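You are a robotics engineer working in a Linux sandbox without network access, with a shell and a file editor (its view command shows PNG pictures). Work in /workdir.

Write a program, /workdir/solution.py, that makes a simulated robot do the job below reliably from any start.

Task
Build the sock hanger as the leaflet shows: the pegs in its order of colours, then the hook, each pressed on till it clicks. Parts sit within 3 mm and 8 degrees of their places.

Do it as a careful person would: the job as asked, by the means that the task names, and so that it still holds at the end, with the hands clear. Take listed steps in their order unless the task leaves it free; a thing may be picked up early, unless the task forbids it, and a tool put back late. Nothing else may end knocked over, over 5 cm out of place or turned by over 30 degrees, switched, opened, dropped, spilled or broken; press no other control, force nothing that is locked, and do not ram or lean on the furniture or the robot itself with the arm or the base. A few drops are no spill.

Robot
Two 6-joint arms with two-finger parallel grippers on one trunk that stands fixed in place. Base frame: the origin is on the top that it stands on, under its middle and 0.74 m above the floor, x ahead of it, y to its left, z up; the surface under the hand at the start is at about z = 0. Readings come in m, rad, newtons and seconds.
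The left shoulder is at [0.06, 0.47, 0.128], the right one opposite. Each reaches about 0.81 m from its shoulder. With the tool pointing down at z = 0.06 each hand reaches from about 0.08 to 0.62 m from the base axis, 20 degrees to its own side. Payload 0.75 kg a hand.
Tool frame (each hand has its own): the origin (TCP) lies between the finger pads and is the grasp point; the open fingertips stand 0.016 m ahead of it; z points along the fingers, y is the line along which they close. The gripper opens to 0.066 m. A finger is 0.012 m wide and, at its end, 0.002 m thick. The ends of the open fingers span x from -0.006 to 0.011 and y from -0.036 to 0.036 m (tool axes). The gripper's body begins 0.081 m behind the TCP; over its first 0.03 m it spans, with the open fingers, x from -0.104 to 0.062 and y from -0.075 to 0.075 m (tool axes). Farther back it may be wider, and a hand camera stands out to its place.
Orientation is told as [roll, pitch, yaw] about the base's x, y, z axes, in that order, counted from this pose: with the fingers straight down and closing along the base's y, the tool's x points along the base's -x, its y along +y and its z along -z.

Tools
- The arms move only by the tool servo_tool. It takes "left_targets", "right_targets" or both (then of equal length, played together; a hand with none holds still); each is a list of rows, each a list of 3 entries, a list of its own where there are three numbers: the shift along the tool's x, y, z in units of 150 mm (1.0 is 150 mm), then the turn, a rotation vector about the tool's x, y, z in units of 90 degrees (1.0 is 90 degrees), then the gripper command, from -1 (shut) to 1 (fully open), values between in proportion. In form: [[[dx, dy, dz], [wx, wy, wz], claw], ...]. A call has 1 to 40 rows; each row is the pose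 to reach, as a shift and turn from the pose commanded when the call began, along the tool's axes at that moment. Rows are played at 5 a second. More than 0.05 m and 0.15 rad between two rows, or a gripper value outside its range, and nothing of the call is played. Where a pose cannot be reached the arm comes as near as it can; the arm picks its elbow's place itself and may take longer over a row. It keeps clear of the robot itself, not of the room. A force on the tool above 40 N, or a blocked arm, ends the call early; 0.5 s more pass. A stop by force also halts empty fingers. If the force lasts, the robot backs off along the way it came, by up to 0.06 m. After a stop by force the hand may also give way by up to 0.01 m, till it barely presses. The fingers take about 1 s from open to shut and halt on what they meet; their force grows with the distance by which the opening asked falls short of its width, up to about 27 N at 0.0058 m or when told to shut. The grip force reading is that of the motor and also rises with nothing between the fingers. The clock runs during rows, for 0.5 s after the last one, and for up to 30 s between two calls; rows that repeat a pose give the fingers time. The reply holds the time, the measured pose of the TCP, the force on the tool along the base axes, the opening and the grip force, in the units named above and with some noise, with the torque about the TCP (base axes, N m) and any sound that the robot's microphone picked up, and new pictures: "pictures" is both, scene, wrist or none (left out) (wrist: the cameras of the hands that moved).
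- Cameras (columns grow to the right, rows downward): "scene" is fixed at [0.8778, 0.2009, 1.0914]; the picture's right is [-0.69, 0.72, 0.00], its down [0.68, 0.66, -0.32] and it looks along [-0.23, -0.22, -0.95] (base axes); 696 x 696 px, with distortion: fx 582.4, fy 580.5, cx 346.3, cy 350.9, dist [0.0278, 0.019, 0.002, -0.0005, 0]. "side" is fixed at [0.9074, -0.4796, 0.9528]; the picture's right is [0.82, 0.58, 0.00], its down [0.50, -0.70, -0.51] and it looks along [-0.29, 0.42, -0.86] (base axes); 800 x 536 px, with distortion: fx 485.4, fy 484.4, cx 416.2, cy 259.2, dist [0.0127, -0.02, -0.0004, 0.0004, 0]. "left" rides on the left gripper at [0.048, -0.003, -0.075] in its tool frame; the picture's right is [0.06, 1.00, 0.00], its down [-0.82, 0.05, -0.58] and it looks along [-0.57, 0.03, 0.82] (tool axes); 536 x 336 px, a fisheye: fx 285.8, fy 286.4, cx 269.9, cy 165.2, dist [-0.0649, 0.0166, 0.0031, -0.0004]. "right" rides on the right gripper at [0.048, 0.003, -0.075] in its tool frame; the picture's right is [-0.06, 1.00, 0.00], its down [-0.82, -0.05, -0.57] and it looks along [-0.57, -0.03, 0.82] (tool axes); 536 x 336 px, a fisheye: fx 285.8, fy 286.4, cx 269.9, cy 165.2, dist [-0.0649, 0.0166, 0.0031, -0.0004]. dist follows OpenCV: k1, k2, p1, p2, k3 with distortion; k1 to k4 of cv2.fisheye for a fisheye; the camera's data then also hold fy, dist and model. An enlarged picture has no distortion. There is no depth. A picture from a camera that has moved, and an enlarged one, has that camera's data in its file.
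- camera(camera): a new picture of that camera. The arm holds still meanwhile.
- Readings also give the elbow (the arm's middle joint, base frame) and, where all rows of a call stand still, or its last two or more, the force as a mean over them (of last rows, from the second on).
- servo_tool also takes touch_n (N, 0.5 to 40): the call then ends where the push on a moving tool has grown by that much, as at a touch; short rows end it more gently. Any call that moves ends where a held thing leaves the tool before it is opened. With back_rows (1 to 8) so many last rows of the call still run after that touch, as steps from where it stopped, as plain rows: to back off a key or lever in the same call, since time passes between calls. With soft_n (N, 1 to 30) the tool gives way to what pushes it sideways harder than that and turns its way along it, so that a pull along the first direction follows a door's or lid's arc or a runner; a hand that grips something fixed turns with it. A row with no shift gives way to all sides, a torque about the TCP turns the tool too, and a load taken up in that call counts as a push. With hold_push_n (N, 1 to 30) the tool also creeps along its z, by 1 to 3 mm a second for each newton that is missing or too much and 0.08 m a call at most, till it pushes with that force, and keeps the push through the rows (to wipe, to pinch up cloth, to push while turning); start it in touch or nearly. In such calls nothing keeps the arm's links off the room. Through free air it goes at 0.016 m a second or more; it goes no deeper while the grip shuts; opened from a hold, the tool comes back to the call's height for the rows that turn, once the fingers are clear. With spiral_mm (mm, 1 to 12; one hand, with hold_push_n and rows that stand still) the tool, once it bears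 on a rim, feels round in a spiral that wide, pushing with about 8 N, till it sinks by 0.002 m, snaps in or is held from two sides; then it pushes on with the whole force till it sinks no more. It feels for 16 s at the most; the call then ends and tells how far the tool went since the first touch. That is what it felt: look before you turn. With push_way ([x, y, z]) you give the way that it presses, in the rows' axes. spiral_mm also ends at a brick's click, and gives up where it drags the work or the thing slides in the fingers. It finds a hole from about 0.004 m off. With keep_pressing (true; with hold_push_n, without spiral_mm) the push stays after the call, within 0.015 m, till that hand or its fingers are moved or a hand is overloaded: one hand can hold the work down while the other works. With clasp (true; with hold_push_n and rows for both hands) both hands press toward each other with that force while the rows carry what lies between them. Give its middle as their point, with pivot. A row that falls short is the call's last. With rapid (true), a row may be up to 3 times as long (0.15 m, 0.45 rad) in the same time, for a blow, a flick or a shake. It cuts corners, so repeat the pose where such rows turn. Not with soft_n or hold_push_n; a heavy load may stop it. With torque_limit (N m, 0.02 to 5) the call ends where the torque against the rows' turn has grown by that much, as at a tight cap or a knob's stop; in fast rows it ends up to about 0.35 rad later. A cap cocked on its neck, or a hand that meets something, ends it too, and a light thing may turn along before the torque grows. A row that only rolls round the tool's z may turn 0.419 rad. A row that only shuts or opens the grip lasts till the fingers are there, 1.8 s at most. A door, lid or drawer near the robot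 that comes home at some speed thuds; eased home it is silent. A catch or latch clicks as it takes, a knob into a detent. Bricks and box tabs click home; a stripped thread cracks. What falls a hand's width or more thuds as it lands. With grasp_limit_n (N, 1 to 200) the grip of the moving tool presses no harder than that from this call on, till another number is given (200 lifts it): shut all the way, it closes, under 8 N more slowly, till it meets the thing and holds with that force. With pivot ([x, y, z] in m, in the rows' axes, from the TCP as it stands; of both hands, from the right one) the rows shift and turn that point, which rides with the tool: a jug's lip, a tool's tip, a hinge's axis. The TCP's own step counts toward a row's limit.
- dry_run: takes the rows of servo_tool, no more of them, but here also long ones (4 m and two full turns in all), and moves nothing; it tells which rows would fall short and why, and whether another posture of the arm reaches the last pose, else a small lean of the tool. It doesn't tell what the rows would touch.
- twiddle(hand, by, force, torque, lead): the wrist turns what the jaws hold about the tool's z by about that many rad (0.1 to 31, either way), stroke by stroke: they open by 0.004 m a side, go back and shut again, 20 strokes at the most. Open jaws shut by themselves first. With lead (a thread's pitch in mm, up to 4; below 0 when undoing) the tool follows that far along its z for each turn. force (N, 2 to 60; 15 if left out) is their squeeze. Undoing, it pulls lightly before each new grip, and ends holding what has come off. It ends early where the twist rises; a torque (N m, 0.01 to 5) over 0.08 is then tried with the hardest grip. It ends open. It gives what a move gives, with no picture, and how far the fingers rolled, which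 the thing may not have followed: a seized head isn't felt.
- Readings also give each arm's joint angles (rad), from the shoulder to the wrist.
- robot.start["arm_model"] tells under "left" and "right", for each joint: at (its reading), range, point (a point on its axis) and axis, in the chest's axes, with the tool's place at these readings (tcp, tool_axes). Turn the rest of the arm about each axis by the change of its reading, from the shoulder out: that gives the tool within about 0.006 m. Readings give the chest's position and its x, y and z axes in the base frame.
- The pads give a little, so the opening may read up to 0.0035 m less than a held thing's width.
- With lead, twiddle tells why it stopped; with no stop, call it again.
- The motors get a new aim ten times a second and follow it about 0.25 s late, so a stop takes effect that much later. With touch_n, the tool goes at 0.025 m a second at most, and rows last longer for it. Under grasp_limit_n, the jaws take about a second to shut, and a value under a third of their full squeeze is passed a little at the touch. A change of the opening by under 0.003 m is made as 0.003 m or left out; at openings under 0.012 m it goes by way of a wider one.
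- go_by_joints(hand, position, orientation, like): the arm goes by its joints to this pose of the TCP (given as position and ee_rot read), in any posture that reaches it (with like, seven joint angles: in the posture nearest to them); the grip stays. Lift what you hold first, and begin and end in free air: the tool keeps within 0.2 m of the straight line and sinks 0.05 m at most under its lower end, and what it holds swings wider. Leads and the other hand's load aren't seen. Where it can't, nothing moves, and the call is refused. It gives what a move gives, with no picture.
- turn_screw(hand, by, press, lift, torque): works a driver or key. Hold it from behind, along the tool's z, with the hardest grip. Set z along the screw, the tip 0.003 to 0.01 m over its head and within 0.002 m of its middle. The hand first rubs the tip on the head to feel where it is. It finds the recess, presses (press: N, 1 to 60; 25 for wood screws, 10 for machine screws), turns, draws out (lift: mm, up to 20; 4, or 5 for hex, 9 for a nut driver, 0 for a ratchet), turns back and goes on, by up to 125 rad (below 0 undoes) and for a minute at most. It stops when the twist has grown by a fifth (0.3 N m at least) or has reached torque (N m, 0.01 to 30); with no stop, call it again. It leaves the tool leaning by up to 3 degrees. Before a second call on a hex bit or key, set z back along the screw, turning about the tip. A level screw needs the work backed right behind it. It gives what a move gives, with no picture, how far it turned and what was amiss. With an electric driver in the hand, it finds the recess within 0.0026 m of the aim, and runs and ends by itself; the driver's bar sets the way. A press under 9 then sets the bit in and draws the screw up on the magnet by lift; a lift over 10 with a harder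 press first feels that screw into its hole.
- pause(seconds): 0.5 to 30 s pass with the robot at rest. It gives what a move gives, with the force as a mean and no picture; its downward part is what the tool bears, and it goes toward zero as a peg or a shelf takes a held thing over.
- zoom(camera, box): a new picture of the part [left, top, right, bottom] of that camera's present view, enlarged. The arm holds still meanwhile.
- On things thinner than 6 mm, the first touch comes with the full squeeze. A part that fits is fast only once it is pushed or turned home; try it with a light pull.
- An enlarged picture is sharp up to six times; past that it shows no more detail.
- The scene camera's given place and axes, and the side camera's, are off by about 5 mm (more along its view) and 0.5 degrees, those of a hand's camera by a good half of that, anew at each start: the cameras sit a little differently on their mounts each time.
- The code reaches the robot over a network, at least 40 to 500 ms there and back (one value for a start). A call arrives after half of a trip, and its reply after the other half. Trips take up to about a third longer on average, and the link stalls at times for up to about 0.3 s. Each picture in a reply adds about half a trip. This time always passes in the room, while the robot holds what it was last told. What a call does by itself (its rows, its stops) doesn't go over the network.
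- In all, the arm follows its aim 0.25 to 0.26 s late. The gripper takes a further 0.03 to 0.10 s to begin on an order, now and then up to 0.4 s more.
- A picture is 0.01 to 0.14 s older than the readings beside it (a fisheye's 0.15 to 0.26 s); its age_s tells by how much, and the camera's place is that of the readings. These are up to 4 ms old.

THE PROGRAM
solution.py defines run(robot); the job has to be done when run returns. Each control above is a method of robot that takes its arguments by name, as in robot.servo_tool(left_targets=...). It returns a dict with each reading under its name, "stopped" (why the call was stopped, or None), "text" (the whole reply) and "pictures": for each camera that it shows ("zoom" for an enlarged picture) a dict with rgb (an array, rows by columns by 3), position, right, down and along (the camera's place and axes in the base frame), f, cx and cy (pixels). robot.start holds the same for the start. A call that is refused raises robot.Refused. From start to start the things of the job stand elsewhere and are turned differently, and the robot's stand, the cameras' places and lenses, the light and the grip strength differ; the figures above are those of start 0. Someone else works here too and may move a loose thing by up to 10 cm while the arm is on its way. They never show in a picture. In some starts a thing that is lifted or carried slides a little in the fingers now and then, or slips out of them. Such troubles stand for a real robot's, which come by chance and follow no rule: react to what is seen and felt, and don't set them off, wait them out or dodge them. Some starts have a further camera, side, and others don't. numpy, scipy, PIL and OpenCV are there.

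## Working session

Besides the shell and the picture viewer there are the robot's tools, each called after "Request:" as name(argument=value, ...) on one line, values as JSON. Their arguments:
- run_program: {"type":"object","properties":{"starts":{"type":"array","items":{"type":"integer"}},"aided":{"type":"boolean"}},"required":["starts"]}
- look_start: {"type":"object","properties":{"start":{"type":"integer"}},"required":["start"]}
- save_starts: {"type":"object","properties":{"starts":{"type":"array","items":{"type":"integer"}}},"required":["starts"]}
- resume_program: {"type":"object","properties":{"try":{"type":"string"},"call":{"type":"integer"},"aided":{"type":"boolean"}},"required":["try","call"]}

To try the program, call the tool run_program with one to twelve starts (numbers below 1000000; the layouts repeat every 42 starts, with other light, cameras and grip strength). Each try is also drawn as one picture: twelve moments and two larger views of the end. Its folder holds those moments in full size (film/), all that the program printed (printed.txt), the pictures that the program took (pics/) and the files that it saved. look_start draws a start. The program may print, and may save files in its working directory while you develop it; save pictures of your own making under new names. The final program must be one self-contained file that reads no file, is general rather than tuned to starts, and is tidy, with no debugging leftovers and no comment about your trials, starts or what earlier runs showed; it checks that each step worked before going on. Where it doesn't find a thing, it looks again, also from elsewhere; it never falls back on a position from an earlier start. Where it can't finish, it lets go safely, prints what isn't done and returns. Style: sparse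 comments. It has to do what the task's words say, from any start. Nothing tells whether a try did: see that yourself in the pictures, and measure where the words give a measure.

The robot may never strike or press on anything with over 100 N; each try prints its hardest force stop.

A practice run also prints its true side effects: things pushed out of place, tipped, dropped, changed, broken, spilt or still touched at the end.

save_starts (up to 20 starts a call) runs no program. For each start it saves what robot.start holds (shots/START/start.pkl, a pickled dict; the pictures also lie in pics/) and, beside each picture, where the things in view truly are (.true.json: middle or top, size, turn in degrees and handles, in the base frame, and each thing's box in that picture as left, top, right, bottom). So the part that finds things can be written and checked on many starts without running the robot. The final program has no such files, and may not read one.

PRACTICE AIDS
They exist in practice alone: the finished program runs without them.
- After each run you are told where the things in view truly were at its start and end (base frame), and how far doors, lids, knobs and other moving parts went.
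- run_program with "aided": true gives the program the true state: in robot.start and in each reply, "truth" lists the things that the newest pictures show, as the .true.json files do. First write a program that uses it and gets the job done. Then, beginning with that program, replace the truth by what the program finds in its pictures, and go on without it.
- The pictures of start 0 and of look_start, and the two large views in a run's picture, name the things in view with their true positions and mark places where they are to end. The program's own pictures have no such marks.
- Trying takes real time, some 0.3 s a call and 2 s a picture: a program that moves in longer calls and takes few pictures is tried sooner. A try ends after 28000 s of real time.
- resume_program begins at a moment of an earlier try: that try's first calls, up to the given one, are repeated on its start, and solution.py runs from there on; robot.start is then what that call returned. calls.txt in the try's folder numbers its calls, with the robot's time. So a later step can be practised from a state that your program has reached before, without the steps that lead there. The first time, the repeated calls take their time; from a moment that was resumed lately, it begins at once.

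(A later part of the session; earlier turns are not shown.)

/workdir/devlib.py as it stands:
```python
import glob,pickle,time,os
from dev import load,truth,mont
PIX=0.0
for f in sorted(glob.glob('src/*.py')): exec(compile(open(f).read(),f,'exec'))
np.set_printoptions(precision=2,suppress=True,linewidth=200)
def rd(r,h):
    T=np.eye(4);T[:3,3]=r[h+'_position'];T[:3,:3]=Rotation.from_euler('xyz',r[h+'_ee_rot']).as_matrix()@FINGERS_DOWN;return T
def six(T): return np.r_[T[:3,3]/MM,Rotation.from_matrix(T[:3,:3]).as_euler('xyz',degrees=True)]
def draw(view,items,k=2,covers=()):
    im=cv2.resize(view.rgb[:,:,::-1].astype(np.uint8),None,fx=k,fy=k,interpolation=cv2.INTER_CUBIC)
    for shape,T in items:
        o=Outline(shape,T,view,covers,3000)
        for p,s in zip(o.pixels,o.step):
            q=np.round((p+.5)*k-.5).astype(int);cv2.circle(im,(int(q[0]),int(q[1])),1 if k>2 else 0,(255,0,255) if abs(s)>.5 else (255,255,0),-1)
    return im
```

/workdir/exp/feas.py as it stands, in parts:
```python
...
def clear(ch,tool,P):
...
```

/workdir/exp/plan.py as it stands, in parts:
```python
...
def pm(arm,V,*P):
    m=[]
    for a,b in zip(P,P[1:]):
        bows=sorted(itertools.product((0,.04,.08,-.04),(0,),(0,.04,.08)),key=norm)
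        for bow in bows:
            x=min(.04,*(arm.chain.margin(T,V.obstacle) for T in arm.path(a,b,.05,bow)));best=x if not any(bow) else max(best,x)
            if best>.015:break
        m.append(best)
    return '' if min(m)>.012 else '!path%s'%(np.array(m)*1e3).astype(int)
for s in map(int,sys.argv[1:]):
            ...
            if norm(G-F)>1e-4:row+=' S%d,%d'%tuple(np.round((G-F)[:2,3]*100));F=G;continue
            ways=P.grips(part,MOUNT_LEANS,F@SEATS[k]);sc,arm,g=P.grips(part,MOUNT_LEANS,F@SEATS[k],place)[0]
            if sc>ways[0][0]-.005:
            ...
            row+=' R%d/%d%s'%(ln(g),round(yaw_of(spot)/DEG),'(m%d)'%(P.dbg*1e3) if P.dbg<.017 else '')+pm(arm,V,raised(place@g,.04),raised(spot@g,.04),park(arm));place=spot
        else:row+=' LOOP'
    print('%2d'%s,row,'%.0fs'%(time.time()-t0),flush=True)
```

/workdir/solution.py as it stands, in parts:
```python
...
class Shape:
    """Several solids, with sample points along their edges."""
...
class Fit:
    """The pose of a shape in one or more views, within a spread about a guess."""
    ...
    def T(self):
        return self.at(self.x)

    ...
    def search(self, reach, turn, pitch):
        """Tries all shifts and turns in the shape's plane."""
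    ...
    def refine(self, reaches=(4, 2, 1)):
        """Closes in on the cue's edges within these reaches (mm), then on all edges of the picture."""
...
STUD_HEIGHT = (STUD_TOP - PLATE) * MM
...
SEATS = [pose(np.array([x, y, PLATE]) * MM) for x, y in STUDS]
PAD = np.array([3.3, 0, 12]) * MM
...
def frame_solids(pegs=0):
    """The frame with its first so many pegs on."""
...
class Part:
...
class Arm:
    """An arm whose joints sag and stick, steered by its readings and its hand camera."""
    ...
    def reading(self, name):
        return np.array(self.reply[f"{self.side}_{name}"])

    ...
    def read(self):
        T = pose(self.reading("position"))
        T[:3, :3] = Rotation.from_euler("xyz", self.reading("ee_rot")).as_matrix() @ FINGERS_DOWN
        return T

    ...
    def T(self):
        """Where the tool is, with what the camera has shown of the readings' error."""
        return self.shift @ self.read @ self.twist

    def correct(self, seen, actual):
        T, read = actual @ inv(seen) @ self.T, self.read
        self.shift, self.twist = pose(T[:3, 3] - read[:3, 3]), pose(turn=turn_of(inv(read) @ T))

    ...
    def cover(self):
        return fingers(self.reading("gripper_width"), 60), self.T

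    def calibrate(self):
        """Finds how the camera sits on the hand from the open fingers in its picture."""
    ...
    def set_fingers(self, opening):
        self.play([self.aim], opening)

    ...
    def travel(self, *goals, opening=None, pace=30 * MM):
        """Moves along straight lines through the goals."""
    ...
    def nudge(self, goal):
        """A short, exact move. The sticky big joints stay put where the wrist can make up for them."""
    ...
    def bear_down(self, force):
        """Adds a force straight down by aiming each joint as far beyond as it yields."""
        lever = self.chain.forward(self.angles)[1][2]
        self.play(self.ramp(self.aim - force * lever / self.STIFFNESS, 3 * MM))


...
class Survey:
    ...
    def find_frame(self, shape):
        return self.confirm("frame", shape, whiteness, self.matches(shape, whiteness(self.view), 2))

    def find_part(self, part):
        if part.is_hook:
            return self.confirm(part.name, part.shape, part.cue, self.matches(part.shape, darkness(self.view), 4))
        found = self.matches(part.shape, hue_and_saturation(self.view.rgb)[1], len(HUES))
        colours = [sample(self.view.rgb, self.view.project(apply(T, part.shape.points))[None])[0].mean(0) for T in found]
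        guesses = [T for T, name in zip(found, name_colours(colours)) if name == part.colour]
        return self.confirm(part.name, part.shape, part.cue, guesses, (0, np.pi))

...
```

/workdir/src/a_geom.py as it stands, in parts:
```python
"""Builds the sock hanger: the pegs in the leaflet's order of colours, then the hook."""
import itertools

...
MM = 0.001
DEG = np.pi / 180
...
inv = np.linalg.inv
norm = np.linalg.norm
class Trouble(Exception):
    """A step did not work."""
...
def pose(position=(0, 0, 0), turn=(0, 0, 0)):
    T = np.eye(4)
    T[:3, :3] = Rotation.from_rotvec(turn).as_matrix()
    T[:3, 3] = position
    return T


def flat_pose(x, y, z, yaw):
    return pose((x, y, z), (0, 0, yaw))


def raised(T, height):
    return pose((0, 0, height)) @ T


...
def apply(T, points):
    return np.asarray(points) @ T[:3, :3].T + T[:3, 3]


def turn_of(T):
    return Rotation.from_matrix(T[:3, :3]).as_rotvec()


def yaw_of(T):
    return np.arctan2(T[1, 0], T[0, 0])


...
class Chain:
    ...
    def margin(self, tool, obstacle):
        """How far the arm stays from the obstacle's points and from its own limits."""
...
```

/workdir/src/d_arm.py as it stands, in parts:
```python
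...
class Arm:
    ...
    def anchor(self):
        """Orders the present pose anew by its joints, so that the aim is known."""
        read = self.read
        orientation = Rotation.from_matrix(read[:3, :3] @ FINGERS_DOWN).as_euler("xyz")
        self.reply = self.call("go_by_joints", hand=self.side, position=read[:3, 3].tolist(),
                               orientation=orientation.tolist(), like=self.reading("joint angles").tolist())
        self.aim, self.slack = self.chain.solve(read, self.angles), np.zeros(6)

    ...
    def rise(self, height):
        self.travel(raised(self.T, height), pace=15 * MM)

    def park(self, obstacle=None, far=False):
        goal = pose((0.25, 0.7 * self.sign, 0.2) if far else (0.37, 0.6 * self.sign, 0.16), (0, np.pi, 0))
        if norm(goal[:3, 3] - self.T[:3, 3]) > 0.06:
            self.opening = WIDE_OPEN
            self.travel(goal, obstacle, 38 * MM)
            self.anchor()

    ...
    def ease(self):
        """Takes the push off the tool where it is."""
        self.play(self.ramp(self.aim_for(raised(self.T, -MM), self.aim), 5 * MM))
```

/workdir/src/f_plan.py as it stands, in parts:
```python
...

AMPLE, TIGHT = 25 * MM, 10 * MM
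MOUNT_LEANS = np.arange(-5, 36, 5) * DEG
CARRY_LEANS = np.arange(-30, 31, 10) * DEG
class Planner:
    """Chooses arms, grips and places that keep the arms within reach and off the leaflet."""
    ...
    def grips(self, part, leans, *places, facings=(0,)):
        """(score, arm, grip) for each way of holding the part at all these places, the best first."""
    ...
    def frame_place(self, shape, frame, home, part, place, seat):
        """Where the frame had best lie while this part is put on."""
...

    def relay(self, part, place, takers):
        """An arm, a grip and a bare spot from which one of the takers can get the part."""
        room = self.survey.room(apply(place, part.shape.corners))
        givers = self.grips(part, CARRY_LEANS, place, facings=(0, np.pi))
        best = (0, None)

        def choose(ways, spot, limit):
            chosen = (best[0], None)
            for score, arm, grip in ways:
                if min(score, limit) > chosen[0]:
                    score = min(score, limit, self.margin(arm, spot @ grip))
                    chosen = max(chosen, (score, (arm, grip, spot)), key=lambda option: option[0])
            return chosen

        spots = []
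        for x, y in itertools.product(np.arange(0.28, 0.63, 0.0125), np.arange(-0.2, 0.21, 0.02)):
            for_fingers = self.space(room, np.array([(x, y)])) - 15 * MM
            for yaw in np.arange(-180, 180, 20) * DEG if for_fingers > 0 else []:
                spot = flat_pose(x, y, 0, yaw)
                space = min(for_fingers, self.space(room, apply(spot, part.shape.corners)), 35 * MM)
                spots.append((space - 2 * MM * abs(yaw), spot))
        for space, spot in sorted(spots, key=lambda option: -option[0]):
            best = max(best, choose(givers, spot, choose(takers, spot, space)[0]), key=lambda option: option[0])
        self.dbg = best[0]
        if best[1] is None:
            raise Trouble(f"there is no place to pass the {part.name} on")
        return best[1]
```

```bash
cd /workdir && python3 - <<'E'
s=open('src/f_plan.py').read()
a=s.index('    def relay(')
s=s[:a]+'''    def bare_spots(self, part, place):
        """(space, pose) for the ways of laying the part between the arms, the roomiest first."""
        room = self.survey.room(apply(place, part.shape.corners))
        spots = []
        for x, y in itertools.product(np.arange(0.28, 0.63, 0.0125), np.arange(-0.2, 0.21, 0.02)):
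            for_fingers = self.space(room, np.array([(x, y)])) - 15 * MM
            for yaw in np.arange(-180, 180, 20) * DEG if for_fingers > 0 else []:
                spot = flat_pose(x, y, 0, yaw)
                space = min(for_fingers, self.space(room, apply(spot, part.shape.corners)), 35 * MM)
                spots.append((space - 2 * MM * abs(yaw), spot))
        return sorted(spots, key=lambda option: -option[0])

    def best_grip(self, ways, spot, floor, ceiling):
        best = (floor, None, None)
        for score, arm, grip in ways:
            if min(score, ceiling) > best[0]:
                score = min(score, ceiling, self.margin(arm, spot @ grip))
                best = max(best, (score, arm, grip), key=lambda way: way[0])
        return best

    def errand(self, part, place, seat):
        """The arm and grip for the part, and the spot to lay it on if it cannot go straight to its seat."""
        score, arm, grip = self.grips(part, MOUNT_LEANS, seat, place)[0]
        plan = (arm, grip, None) if score > 0 else None
        takers = self.grips(part, MOUNT_LEANS, seat)
        if score < min(takers[0][0] - 5 * MM, 15 * MM):
            givers = self.grips(part, CARRY_LEANS, place, facings=(0, np.pi))
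            floor = max(0, score + 4 * MM)
            for space, spot in self.bare_spots(part, place):
                floor, arm, grip = self.best_grip(givers, spot, floor, self.best_grip(takers, spot, floor, space)[0])
                plan = (arm, grip, spot) if arm else plan
            score = floor if plan and plan[2] is not None else score
        self.dbg = score
        if plan is None:
            raise Trouble(f"the {part.name} or its stud is out of reach")
        return plan

    def handle(self, parts, frame, there):
        """The mounted peg by which the frame is slid, with the arm and grip."""
        ways = [(score - MM * abs(k - 3), k, arm, grip) for k, part in enumerate(parts)
                for score, arm, grip in self.grips(part, MOUNT_LEANS, frame @ SEATS[k], there @ SEATS[k])[:1]]
        score, *way = max(ways, key=lambda way: way[0])
        if score < 0:
            raise Trouble("the frame is out of reach")
        return way
'''
s=s.replace("AMPLE, TIGHT = 25 * MM, 10 * MM","AMPLE = 25 * MM")
open('src/f_plan.py','w').write(s)
s=open('exp/plan.py').read()
a=s.index("            ways=P.grips");b=s.index("        else:row+=' LOOP'")
s=s[:a]+'''            try:arm,g,spot=P.errand(part,place,F@SEATS[k]);sc=P.dbg
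            except Trouble:row+=' NOSPOT';break
            if spot is None:
                row+=' %s%d%s'%(arm.side[0],ln(g),'(m%d)'%(sc*1e3) if sc<.014 else '')+pm(arm,V,park(arm),place@g@pose((0,0,-.06)),raised(F@SEATS[k]@g,.04),park(arm));break
            row+=' R%s'%('(m%d)'%(sc*1e3) if sc<.014 else '')+pm(arm,V,raised(place@g,.04),raised(spot@g,.04),park(arm));place=spot
'''+s[b:]
s=s.replace("if min(m)>.012","if min(m)>.008")
open('exp/plan.py','w').write(s)
E
cat > src/g_job.py <<'E'


# ---------------------------------------------------------------- handling

HOVER = 40 * MM


class Errand:
    """One arm's dealings with one part, from reaching for it until the hand is clear again."""

    def __init__(self, arm, part, survey, frame_shape, frame):
        self.arm, self.part, self.obstacle = arm, part, survey.obstacle
        self.frame_shape, self.frame = frame_shape, frame
        self.held = None
        self.origin = None

    def __enter__(self):
        return self

    def __exit__(self, *_):
        if self.origin is not None and self.gripping():
            self.arm.rise(max(0, HOVER - self.part_pose[2, 3]))
            self.lay(self.origin)
        self.arm.set_fingers(max(self.arm.opening, self.part.width + 13 * MM))
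        self.arm.rise(HOVER)
        self.arm.park(self.obstacle)

    @property
    def part_pose(self):
        return self.arm.T @ self.held

    def gripping(self):
        return self.arm.opening == 0 and self.arm.reading("gripper_width") > 8 * MM

    def sight_loose(self, place, reach):
        arm, part = self.arm, self.part
        fit = Fit(part.shape, place, arm.look(), part.cue, (12, 12, 6, 3, 3, 4), [arm.cover()])
        if reach:
            fit.search(reach, 10 * DEG, 1.2 * MM if part.is_hook else 2.5 * MM)
        if fit.refine((3, 1.5, 1)).quality < 0.4:
            raise Trouble(f"the {part.name} is not where it was seen")
        arm.correct(fit.T, place)

    def sight_held(self, views, reaches=(1.5, 1)):
        arm, part = self.arm, self.part
        if not self.gripping():
            raise Trouble(f"the {part.name} has left the fingers")
        best = None
        for slid, pitched in itertools.product((0, -3, 3, -6, 6), (0, -10, 10)):
            guess = arm.T @ pose((0, 0, slid * MM)) @ self.held @ pose(turn=(0, pitched * DEG, 0))
            fit = Fit(part.shape, guess, views, part.cue, (3, 3, 3, 3, 6, 3), [arm.cover()]).refine(reaches)
            best = fit if best is None or fit.quality > best.quality else best
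            if best.quality > 0.6:
                break
        if best.quality < 0.4:
            raise Trouble(f"the {part.name} sits badly in the fingers")
        self.held = inv(arm.T) @ best.T

    def frame_fit(self, views, guess):
        covers = [self.arm.cover(), (self.part.shape, self.part_pose)]
        pivot = (inv(guess) @ self.part_pose)[:3, 3] * (1, 1, 0)
        return Fit(self.frame_shape, guess, views, whiteness, (12, 12, 6, 3, 3, 4), covers, pivot)

    def sight_frame(self, afresh=False):
        views = self.arm.look()
        self.sight_held(views)
        fit = self.frame_fit(views, self.frame)
        if afresh:
            fit.search(24 * MM, 7.5 * DEG, 3 * MM).refine((7, 4))
        fit.refine()
        rivals = [self.frame_fit(views, fit.T @ pose((0, studs * 50 * MM, 0))).refine((1,)).quality
                  for studs in ((-2, -1, 1, 2) if afresh else ())]
        if fit.quality < max([0.35, *rivals]):
            raise Trouble("the frame is not where it was seen")
        self.arm.correct(fit.T, self.frame)

    def take(self, place, grip):
        arm, goal = self.arm, place @ grip
        arm.travel(goal @ pose((0, 0, -0.06)), self.obstacle)
        self.sight_loose(place, 30 * MM)
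        arm.opening = self.part.width + 15 * MM
        for _ in range(12):
            x, y, z = apply(inv(place), apply(arm.T, PAD)) - apply(grip, PAD)
            if abs(x) < 2 * MM and abs(y) < 2.5 * MM and abs(z) < 1.3 * MM:
                break
            height = 22 if z > 35 * MM or abs(y) > 4 * MM else 5 if z > 10 * MM else 0
            arm.nudge(raised(goal, height * MM))
            self.sight_loose(place, 0)
        else:
            raise Trouble(f"the fingers did not get round the {self.part.name}")
        self.held = pose((0, y * grip[1, 1], 0)) @ inv(arm.T) @ place
        arm.set_fingers(0)
        if abs(arm.reading("gripper_width") - self.part.width + MM) > 3 * MM:
            raise Trouble(f"the fingers did not shut on the {self.part.name}")

    def pick_up(self, place, grip):
        self.take(place, grip)
        self.origin = place
        self.arm.rise(HOVER)
        self.sight_held(self.arm.look(), (3, 1.5, 1))

    def bring(self, place):
        self.arm.travel(raised(place, HOVER) @ inv(self.held), self.obstacle, 25 * MM)

    def lay(self, spot):
        self.bring(spot)
        with contextlib.suppress(Trouble):
            self.sight_frame(afresh=True)
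        for height in np.r_[20, 10:-16:-4] * MM:
            self.arm.nudge(raised(spot, height) @ inv(self.held))
            if self.arm.reading("force")[2] > 3.5 and self.part_pose[2, 3] > spot[2, 3] + height + 2 * MM:
                break
        self.origin = None
        self.arm.ease()

    def slide(self, place):
        self.arm.travel(raised(place, 3 * MM) @ inv(self.held), pace=6 * MM)
        for height in (2 * MM, -MM):
            self.arm.nudge(raised(place, height) @ inv(self.held))

    def thread(self, seat):
        """Brings the socket over its stud and lowers it until the stud is inside."""
        self.bring(seat)
        self.sight_frame(afresh=True)
        for _ in range(30):
            x, y, z = (inv(seat) @ self.part_pose)[:3, 3]
            off = max(abs(x), abs(y))
            if z < STUD_HEIGHT - 3 * MM and off < 2 * MM:
                self.origin = None
                return
            if off > 3 * MM or z > 30 * MM:
                height = STUD_HEIGHT + 9 * MM
            elif off > 0.9 * MM or z > STUD_HEIGHT + 6 * MM:
                height = STUD_HEIGHT + 3 * MM
            else:
                height = z - 7 * MM
            self.arm.nudge(raised(seat, height) @ inv(self.held))
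            self.sight_frame()
        raise Trouble(f"the {self.part.name} did not go over its stud")

    def press(self, seat):
        """Presses harder and harder until the part clicks."""
        arm = self.arm
        for _ in range(14):
            force = norm(arm.reading("force"))
            if "snap" in arm.sounds or force > 34:
                break
            arm.bear_down(5 if force < 22 else 2.5)
        arm.ease()


# ---------------------------------------------------------------- the job

class Job:
    def __init__(self, robot):
        self.robot = robot
        self.arms = [Arm(robot, side) for side in ("right", "left")]
        self.cameras = [camera for camera in ("scene", "side") if camera in robot.start["pictures"]]
        self.parts, self.done = [], 0
        self.home = self.expected = None

    def look(self, find):
        """Looks with each fixed camera in turn, then again with the arms farther aside."""
        for far, camera in itertools.product((False, True), self.cameras):
            for arm in self.arms:
                arm.park(far=far)
            try:
                return find(Survey(self.robot, camera))
            except Trouble as trouble:
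                last = trouble
        raise last

    def prepare(self):
        for arm in self.arms:
            arm.anchor()
            arm.park()
            if not arm.calibrate():
                arm.travel(pose((0.45, 0.35 * arm.sign, 0.1), (0, np.pi, 0)))
                if not arm.calibrate():
                    raise Trouble(f"the {arm.side} camera does not show its fingers")
        self.parts = [Part(name) for name in [*self.look(Survey.read_order), "hook"]]

    def advance(self):
        """Looks at the table afresh and does the next errand for the part that is due."""
        part, shape = self.parts[self.done], Shape(frame_solids(self.done))
        survey, frame, place = self.look(lambda seen: (seen, seen.find_frame(shape), seen.find_part(part)))
        if self.expected is None or norm(frame[:2, 3] - self.expected[:2, 3]) > 0.025:
            self.home = frame
        self.expected = frame
        planner, seat = Planner(self.arms, survey), frame @ SEATS[self.done]
        on_stud = norm(place[:2, 3] - seat[:2, 3]) < 8 * MM
        there = frame if on_stud or not self.done else planner.frame_place(shape, frame, self.home, part, place, SEATS[self.done])
        if not np.allclose(there, frame):
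            k, arm, grip = planner.handle(self.parts[:self.done], frame, there)
            with Errand(arm, self.parts[k], survey, shape, frame) as errand:
                errand.take(frame @ SEATS[k], grip)
                errand.slide(there @ SEATS[k])
                self.expected = there
            return
        arm, grip, spot = planner.errand(part, place, seat)
        with Errand(arm, part, survey, shape, frame) as errand:
            arm.sounds = ""
            if spot is not None:
                errand.pick_up(place, grip)
                errand.lay(spot)
                return
            if on_stud:
                errand.take(raised(seat, 4 * MM), grip)
            else:
                errand.pick_up(place, grip)
                errand.thread(seat)
            errand.press(seat)
            if "snap" not in arm.sounds:
                raise Trouble(f"the {part.name} did not click")
            self.done += 1

    def run(self):
        self.prepare()
        while self.done < len(self.parts):
            due = self.done
            for _ in range(12):
                try:
                    self.advance()
                except (Trouble, self.robot.Refused) as trouble:
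                    print(f"Trying again: {trouble}.")
                if self.done > due:
                    break
            else:
                print("Not done:", [part.name for part in self.parts[self.done:]])
                return


def run(robot):
    Job(robot).run()
E
sed -i 's/^import itertools/import contextlib\nimport itertools/' src/a_geom.py
cat > exp/tail.py <<'E'

# ---- dev logging
import pickle,time,traceback,sys
np.set_printoptions(linewidth=200,formatter={'float':lambda x:'%5.1f'%x})
_L=open('log.txt','w');_P=[];_F=[];_Q=[]
def _six(T): return np.r_[T[:3,3]/MM,turn_of(T)/DEG]
def _say(*a): print(*a,file=_L,flush=True)
def _wrap(cls,name,after=None,before=None):
    f=getattr(cls,name)
    def g(self,*a,**k):
        b=before(self,*a,**k) if before else None
        try:r=f(self,*a,**k)
        except Trouble as e:
            if not hasattr(e,'said'):e.said=1;_say('TROUBLE in',name,e,'q',_q())
            raise
        if after:after(self,r,b,*a,**k)
        return r
    setattr(cls,name,g)
def _q():
    s=' '.join('%.2f'%q for q in _Q);_Q.clear();return s
def _st(arm): return 't%.0f F%s w%.1f %s'%(arm.reply['time_s'],arm.reading('force'),arm.reading('gripper_width')*1000,arm.sounds)
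def _xy(T): return '(%.0f %.0f %.0f)'%(T[0,3]*1e3,T[1,3]*1e3,yaw_of(T)/DEG)
_wrap(Fit,'refine',lambda s,r,b,*a,**k:_Q.append(s.quality))
def _call(s,r,b,c,**k):
    for l in r.get('text','').split('\n'):
        if any(w in l for w in('leant','hardest','short','heard','reach','touch','slid','slip')):_say('  TEXT',c,l)
_wrap(Arm,'call',_call)
_wrap(Arm,'correct',before=lambda s,seen,act:setattr(s,'_c',_six(inv(s.T)@act@inv(seen)@s.T)))
_wrap(Arm,'play',lambda s,r,b,*a,**k:_P.append(dict(b,aim=s.aim,q=s.angles,slack=s.slack,F=s.reading('force'),M=s.reading('wrist_torque'),T=s.T,t=s.reply['time_s'])),
      lambda s,aims,*a,**k:dict(side=s.side,by=sys._getframe(2).f_code.co_name,aim0=s.aim,q0=s.angles,slack0=s.slack,F0=s.reading('force'),M0=s.reading('wrist_torque'),T0=s.T,n=len(aims),goal=sys._getframe(2).f_locals.get('goal'),step=sys._getframe(2).f_locals.get('step'),phase=getattr(s,'_ph',''),rel=getattr(s,'_rel',None)))
_wrap(Arm,'calibrate',lambda s,r,b:_say('calib',s.side,r,_q()))
_wrap(Arm,'bear_down',lambda s,r,b,f:_say('   bear',f,'dz%.1f'%((s.T[2,3]-b)*1e3),_st(s)),lambda s,f:s.T[2,3])
_wrap(Arm,'ease',lambda s,r,b:_say('   ease',(s.T[:3,3]-b)*1e3,_st(s)),lambda s:s.T[:3,3])
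_wrap(Survey,'find_frame',lambda s,r,b,*a:_say('survey',s.camera,'leaflet',_xy(s.leaflet),'frame',_xy(r),_q()))
_wrap(Survey,'find_part',lambda s,r,b,p:_say('   part',p.name,_xy(r),_q()))
_wrap(Survey,'find_leaflet');_wrap(Survey,'read_order',lambda s,r,b:_say(r))
def _pl(s,r,b,p,*a):
    _say('PLAN',p.name,r[0].side,'lean %.0f'%(np.arcsin(r[1][0,2])/DEG),'mount' if r[2] is None else 'relay '+_xy(r[2]));print(p.name[:2]+r[0].side[0].upper()+('' if r[2] is None else '>'),end=' ')
_wrap(Planner,'errand',_pl)
_wrap(Planner,'handle',lambda s,r,b,p,f,t:(_say('PLAN slide',_xy(f),_xy(t),'by',r[0],r[1].side),print('slide',end=' ')))
def _sl(s,r,b,place,*a):
    s.arm._rel=(apply(inv(place),apply(s.arm.T,PAD))-apply(s._g,PAD))*1e3;_say('   loose',s.arm._rel,'corr',s.arm._c,_q(),_st(s.arm))
_wrap(Errand,'sight_loose',_sl)
def _sf(s,r,b,*a,**k):
    s.arm._rel=_six(inv(s._t)@s.part_pose);_say('   frame',s.arm._rel,'corr',s.arm._c[:3],'held',_six(s._g@s.held)[[0,2,4]],_q(),_st(s.arm))
_wrap(Errand,'sight_frame',_sf)
def _ph(n):
    def f(s,place=None,*a):
        s.arm._ph=n;s._t=place;_say(' ',n,_q())
        if n=='take':s._g=a[0]
    return f
for _n in('take','lay','slide','thread','press'):_wrap(Errand,_n,(lambda s,r,b,p,*a:_say('   end',_six(inv(p)@s.part_pose),_st(s.arm))) if _n in('lay','slide','press') else None,_ph(_n))
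_wrap(Errand,'pick_up');_wrap(Job,'advance')
_run=run
def run(robot):
    t=time.time()
    try:_run(robot)
    finally:
        pickle.dump(_P,open('plays.pkl','wb'));print('\nreal %.0f s'%(time.time()-t))
E
cat src/*.py exp/tail.py > solution.py
export OMP_NUM_THREADS=1 OPENBLAS_NUM_THREADS=1; (timeout 550 ./py exp/plan.py 0 4 5 6 9 18 19 > v/p1.txt 2>&1 &  timeout 550 ./py exp/plan.py 20 22 23 27 28 29 38 > v/p2.txt 2>&1; wait); cat v/p1.txt v/p2.txt
```

```text
 0 91 | r10 | R r10 | r20 | S0,-4 r25 | S-2,3 l10 | R l30 | l10 | R(m13) S2,-3 r5 5s
 4 99 | r10 | S0,-2 R(m13) r15 | S0,4 R(m13) l30(m12) | R l20 | l10 | R l20 | l10 | l10 7s
 5 95 | r10 | R r35 | S-1,-2 r20 | R l25 | l10 | R l20 | l10 | l10 4s
 6 62 | r10 | R r35 | r15 | S-2,-2 r25 | S3,4 l15 | R!path[ 4 37] l0 | l10 | S-2,-4 R(m7) r20(m6) 5s
 9 95 | r15 | R r25 | S-1,-2 r30 | S-3,4 R(m12) l35 | l10 | R(m12) l35 | l10 | l15 6s
18 78 | r10 | R r35 | r15 | S0,-1 r25 | S-2,6 l30 | S0,-2 R l5 | l10 | S1,-3 R r5!path[40  0 40] 5s
19 89 | r10 | R r35 | r10 | S0,-2 r10 | S0,6 l10 | R l30 | l10 | S0,-6 R(m8) r35(m8) 5s
20 93 | r10 | R r25 | r5 | R l15 | l10 | R l10 | l10 | l10 5s
22 99 | r10 | R r30 | r35 | S-3,-3 r35 | S-1,4 l35 | R l5 | l10 | l30 4s
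23 81 | r10 | R r35 | r10 | S0,-3 r20 | S0,4 l20 | R l35 | l10 | S0,-4 R r15 4s
27 94 | r10 | R r25 | r10 | r25 | S-1,3 l25 | R l10 | l10 | S-1,-2 R(m8) r5!path[40  3 40] 4s
28 83 | r10 | R r35 | r10 | S-4,-2 r10 | S1,1 l10 | R l15 | l10 | S2,4 l5 3s
29 77 | r10 | R r15(m13) | S0,-3 r10 | R(m11) R l30 | l15 | R!path[ 0 38] l5!path[19  4 40] | l10 | l10 7s
38 76 | r10 | R r25 | r10 | S0,-1 r25 | S0,4 l10 | R l5 | l10 | S-2,-3 R(m7) r30(m8) 4s
```

Request:
run_program(starts=[10])

```text
start 10: the program ran to its end; ended at 995 s after 935 calls; force stops 0; side effects: none; picture: runs/010_start10/film.png
truly, at the start (base frame, m): sock hanger frame middle [0.463, -0.013, 0.009], turned 89.0 degrees; red sock peg middle [0.461, -0.265, 0.011], turned 83.0 degrees; orange sock peg middle [0.56, 0.333, 0.011], turned 79.0 degrees; yellow sock peg middle [0.571, -0.278, 0.011], turned 83.0 degrees; green sock peg middle [0.558, -0.387, 0.011], turned 83.0 degrees; teal sock peg middle [0.572, 0.397, 0.011], turned 79.0 degrees; blue sock peg middle [0.449, -0.374, 0.011], turned 83.0 degrees; purple sock peg middle [0.548, 0.269, 0.011], turned 79.0 degrees; hanger hook middle [0.447, 0.354, 0.01], turned 79.0 degrees; hanger leaflet middle [0.209, 0.021, 0.133], turned 78.0 degrees; hanger peg tray middle [0.513, -0.326, 0.007], turned 83.0 degrees; hanger hook tray middle [0.504, 0.343, 0.007], turned 79.0 degrees
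truly, at the end (base frame, m): sock hanger frame middle [0.431, -0.002, 0.009], turned 92.0 degrees; red sock peg middle [0.496, -0.151, 0.011], turned 91.0 degrees; orange sock peg middle [0.494, -0.101, 0.011], turned 91.0 degrees; yellow sock peg middle [0.493, -0.05, 0.012], turned 92.0 degrees; green sock peg middle [0.491, 0.0, 0.012], turned 92.0 degrees; teal sock peg middle [0.49, 0.049, 0.012], turned 91.0 degrees; blue sock peg middle [0.489, 0.099, 0.012], turned 91.0 degrees; purple sock peg middle [0.487, 0.149, 0.012], turned 91.0 degrees; hanger hook middle [0.368, -0.003, 0.011], turned 91.0 degrees; hanger hook tray middle [0.504, 0.343, 0.007], turned 79.0 degrees; hanger peg tray middle [0.514, -0.326, 0.007], turned 83.0 degrees
reR Trying again: the frame is not where it was seen.
reR Trying again: the frame is not where it was seen.
reR Trying again: the frame is not where it was seen.
reR Trying again: the frame is not where it was seen.
reR Trying again: the frame is not where it was seen.
reR Trying again: the frame is not where it was seen.
reR Trying again: the frame is not where it was seen.
reR orL> orR yeR Trying again: the yellow peg is not where it was seen.
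yeR grR slide teL> teR blR> slide blL puL hoL> hoL> hoR 
real 1082 s
```

```bash
cd /workdir; d=runs/010_start10; ls $d; wc -l $d/log.txt; head -30 $d/log.txt | cut -c1-220; grep -n "TROUBLE\|TEXT" $d/log.txt | cut -c1-170
```

```text
calls.txt
film
film.png
log.txt
pics
plays.pkl
printed.txt
solution.py
394 runs/010_start10/log.txt
calib right True 0.89
calib left True 0.93
['red', 'orange', 'yellow', 'green', 'teal', 'blue', 'purple']
survey scene leaflet (205 27 -12) frame (492 -10 -1) 0.94 0.91 0.94 0.91 0.79
   part red peg (428 -257 -7) 0.86 0.23
PLAN red peg right lean 10 mount
  take 
   loose [-15.7   0.8  55.4] corr [  5.6   2.4   3.6   1.3   0.1  -3.1] 0.79 t18 F[ -2.6  -1.4   0.7] w65.9 
   loose [ -1.2  -1.3  23.7] corr [  0.5   0.1   0.3   0.1   0.0  -0.1] 0.76 t21 F[  1.1  -0.7   1.5] w32.0 
   loose [ -1.1  -0.4   5.6] corr [  0.1   0.1   0.0  -0.0   0.0  -0.0] 0.77 t23 F[  0.0   0.5   1.6] w32.0 
   loose [  0.3  -1.0  -1.0] corr [ -0.2   0.1  -0.0  -0.0  -0.1  -0.0] 0.76 t25 F[  0.0   0.8   1.5] w32.0 
  thread 0.76
TROUBLE in sight_frame the frame is not where it was seen q 0.77 0.67 0.67 0.45 0.53 0.63 0.69
  lay 
   frame [  0.7   2.5  37.6  -0.4   0.8   0.0] corr [ -2.3   1.0  -1.5] held [ -0.3   0.9   0.1] 0.77 0.53 0.53 0.25 0.38 0.46 0.50 t35 F[  4.1   3.2  -0.8] w15.6 
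   ease [  0.5   0.5   0.2] t43 F[ -0.3  -0.1   0.0] w15.6 
   end [  2.8   1.5   2.0   0.5  -0.7  -0.1] t43 F[ -0.3  -0.1   0.0] w15.6 
survey scene leaflet (205 27 -12) frame (492 -10 -1) 0.94 0.91 0.79
   part red peg (429 -257 -7) 0.86 0.24
PLAN red peg right lean 10 mount
  take 
   loose [-17.2  -1.7  59.4] corr [  2.1  -1.2   1.2   0.1  -0.4  -0.1] 0.78 t56 F[ -3.1  -1.5  -0.6] w65.5 
   loose [  2.5  -2.5  23.0] corr [  0.6  -0.1   0.3  -0.3   0.0  -0.1] 0.78 t59 F[ -2.4  -0.3   0.7] w31.6 
   loose [ -0.7   0.2   4.0] corr [ -0.3   0.2  -0.0   0.1  -0.0  -0.1] 0.76 t61 F[ -0.2  -0.9   1.8] w31.6 
   loose [  0.8  -0.0  -0.8] corr [  0.2   0.1  -0.1   0.0   0.0  -0.0] 0.76 t63 F[  0.8  -0.8   0.9] w31.6 
  thread 0.77
TROUBLE in sight_frame the frame is not where it was seen q 0.77 0.67 0.67 0.45 0.54 0.64 0.70
  lay 
   frame [  0.8   2.9  38.8  -0.5   0.8  -0.3] corr [ -1.8   1.1  -1.8] held [ -0.4   0.7  -0.1] 0.78 0.51 0.51 0.27 0.37 0.47 0.47 t73 F[  3.0   2.4   0.1] w15.6 
   ease [  0.4   0.2   0.1] t82 F[  1.3   0.4   0.3] w15.6 
13:TROUBLE in sight_frame the frame is not where it was seen q 0.77 0.67 0.67 0.45 0.53 0.63 0.69
27:TROUBLE in sight_frame the frame is not where it was seen q 0.77 0.67 0.67 0.45 0.54 0.64 0.70
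41:TROUBLE in sight_frame the frame is not where it was seen q 0.76 0.68 0.68 0.46 0.54 0.65 0.70
43:TROUBLE in sight_frame the frame is not where it was seen q 0.77 0.50 0.50 0.23 0.35 0.44 0.54
56:TROUBLE in sight_frame the frame is not where it was seen q 0.77 0.28 0.28 0.20 0.23 0.32 0.39
58:TROUBLE in sight_frame the frame is not where it was seen q 0.78 0.35 0.50 0.32 0.47 0.69 0.53
71:TROUBLE in sight_frame the frame is not where it was seen q 0.77 0.28 0.28 0.20 0.23 0.32 0.38
85:TROUBLE in sight_frame the frame is not where it was seen q 0.77 0.66 0.66 0.45 0.52 0.64 0.69
87:TROUBLE in sight_frame the frame is not where it was seen q 0.78 0.23 0.23 0.17 0.27 0.43 0.51
99:TROUBLE in sight_frame the frame is not where it was seen q 0.78 0.67 0.67 0.44 0.53 0.65 0.71
101:TROUBLE in sight_frame the frame is not where it was seen q 0.78 0.27 0.28 0.16 0.26 0.39 0.49
122:  TEXT servo_tool heard: snap
168:  TEXT servo_tool heard: snap
179:TROUBLE in sight_loose the yellow peg is not where it was seen q 0.38
199:  TEXT servo_tool heard: snap
226:  TEXT servo_tool heard: snap
268:  TEXT servo_tool heard: snap
315:  TEXT servo_tool heard: snap
339:  TEXT servo_tool heard: snap
391:  TEXT servo_tool heard: snap
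```

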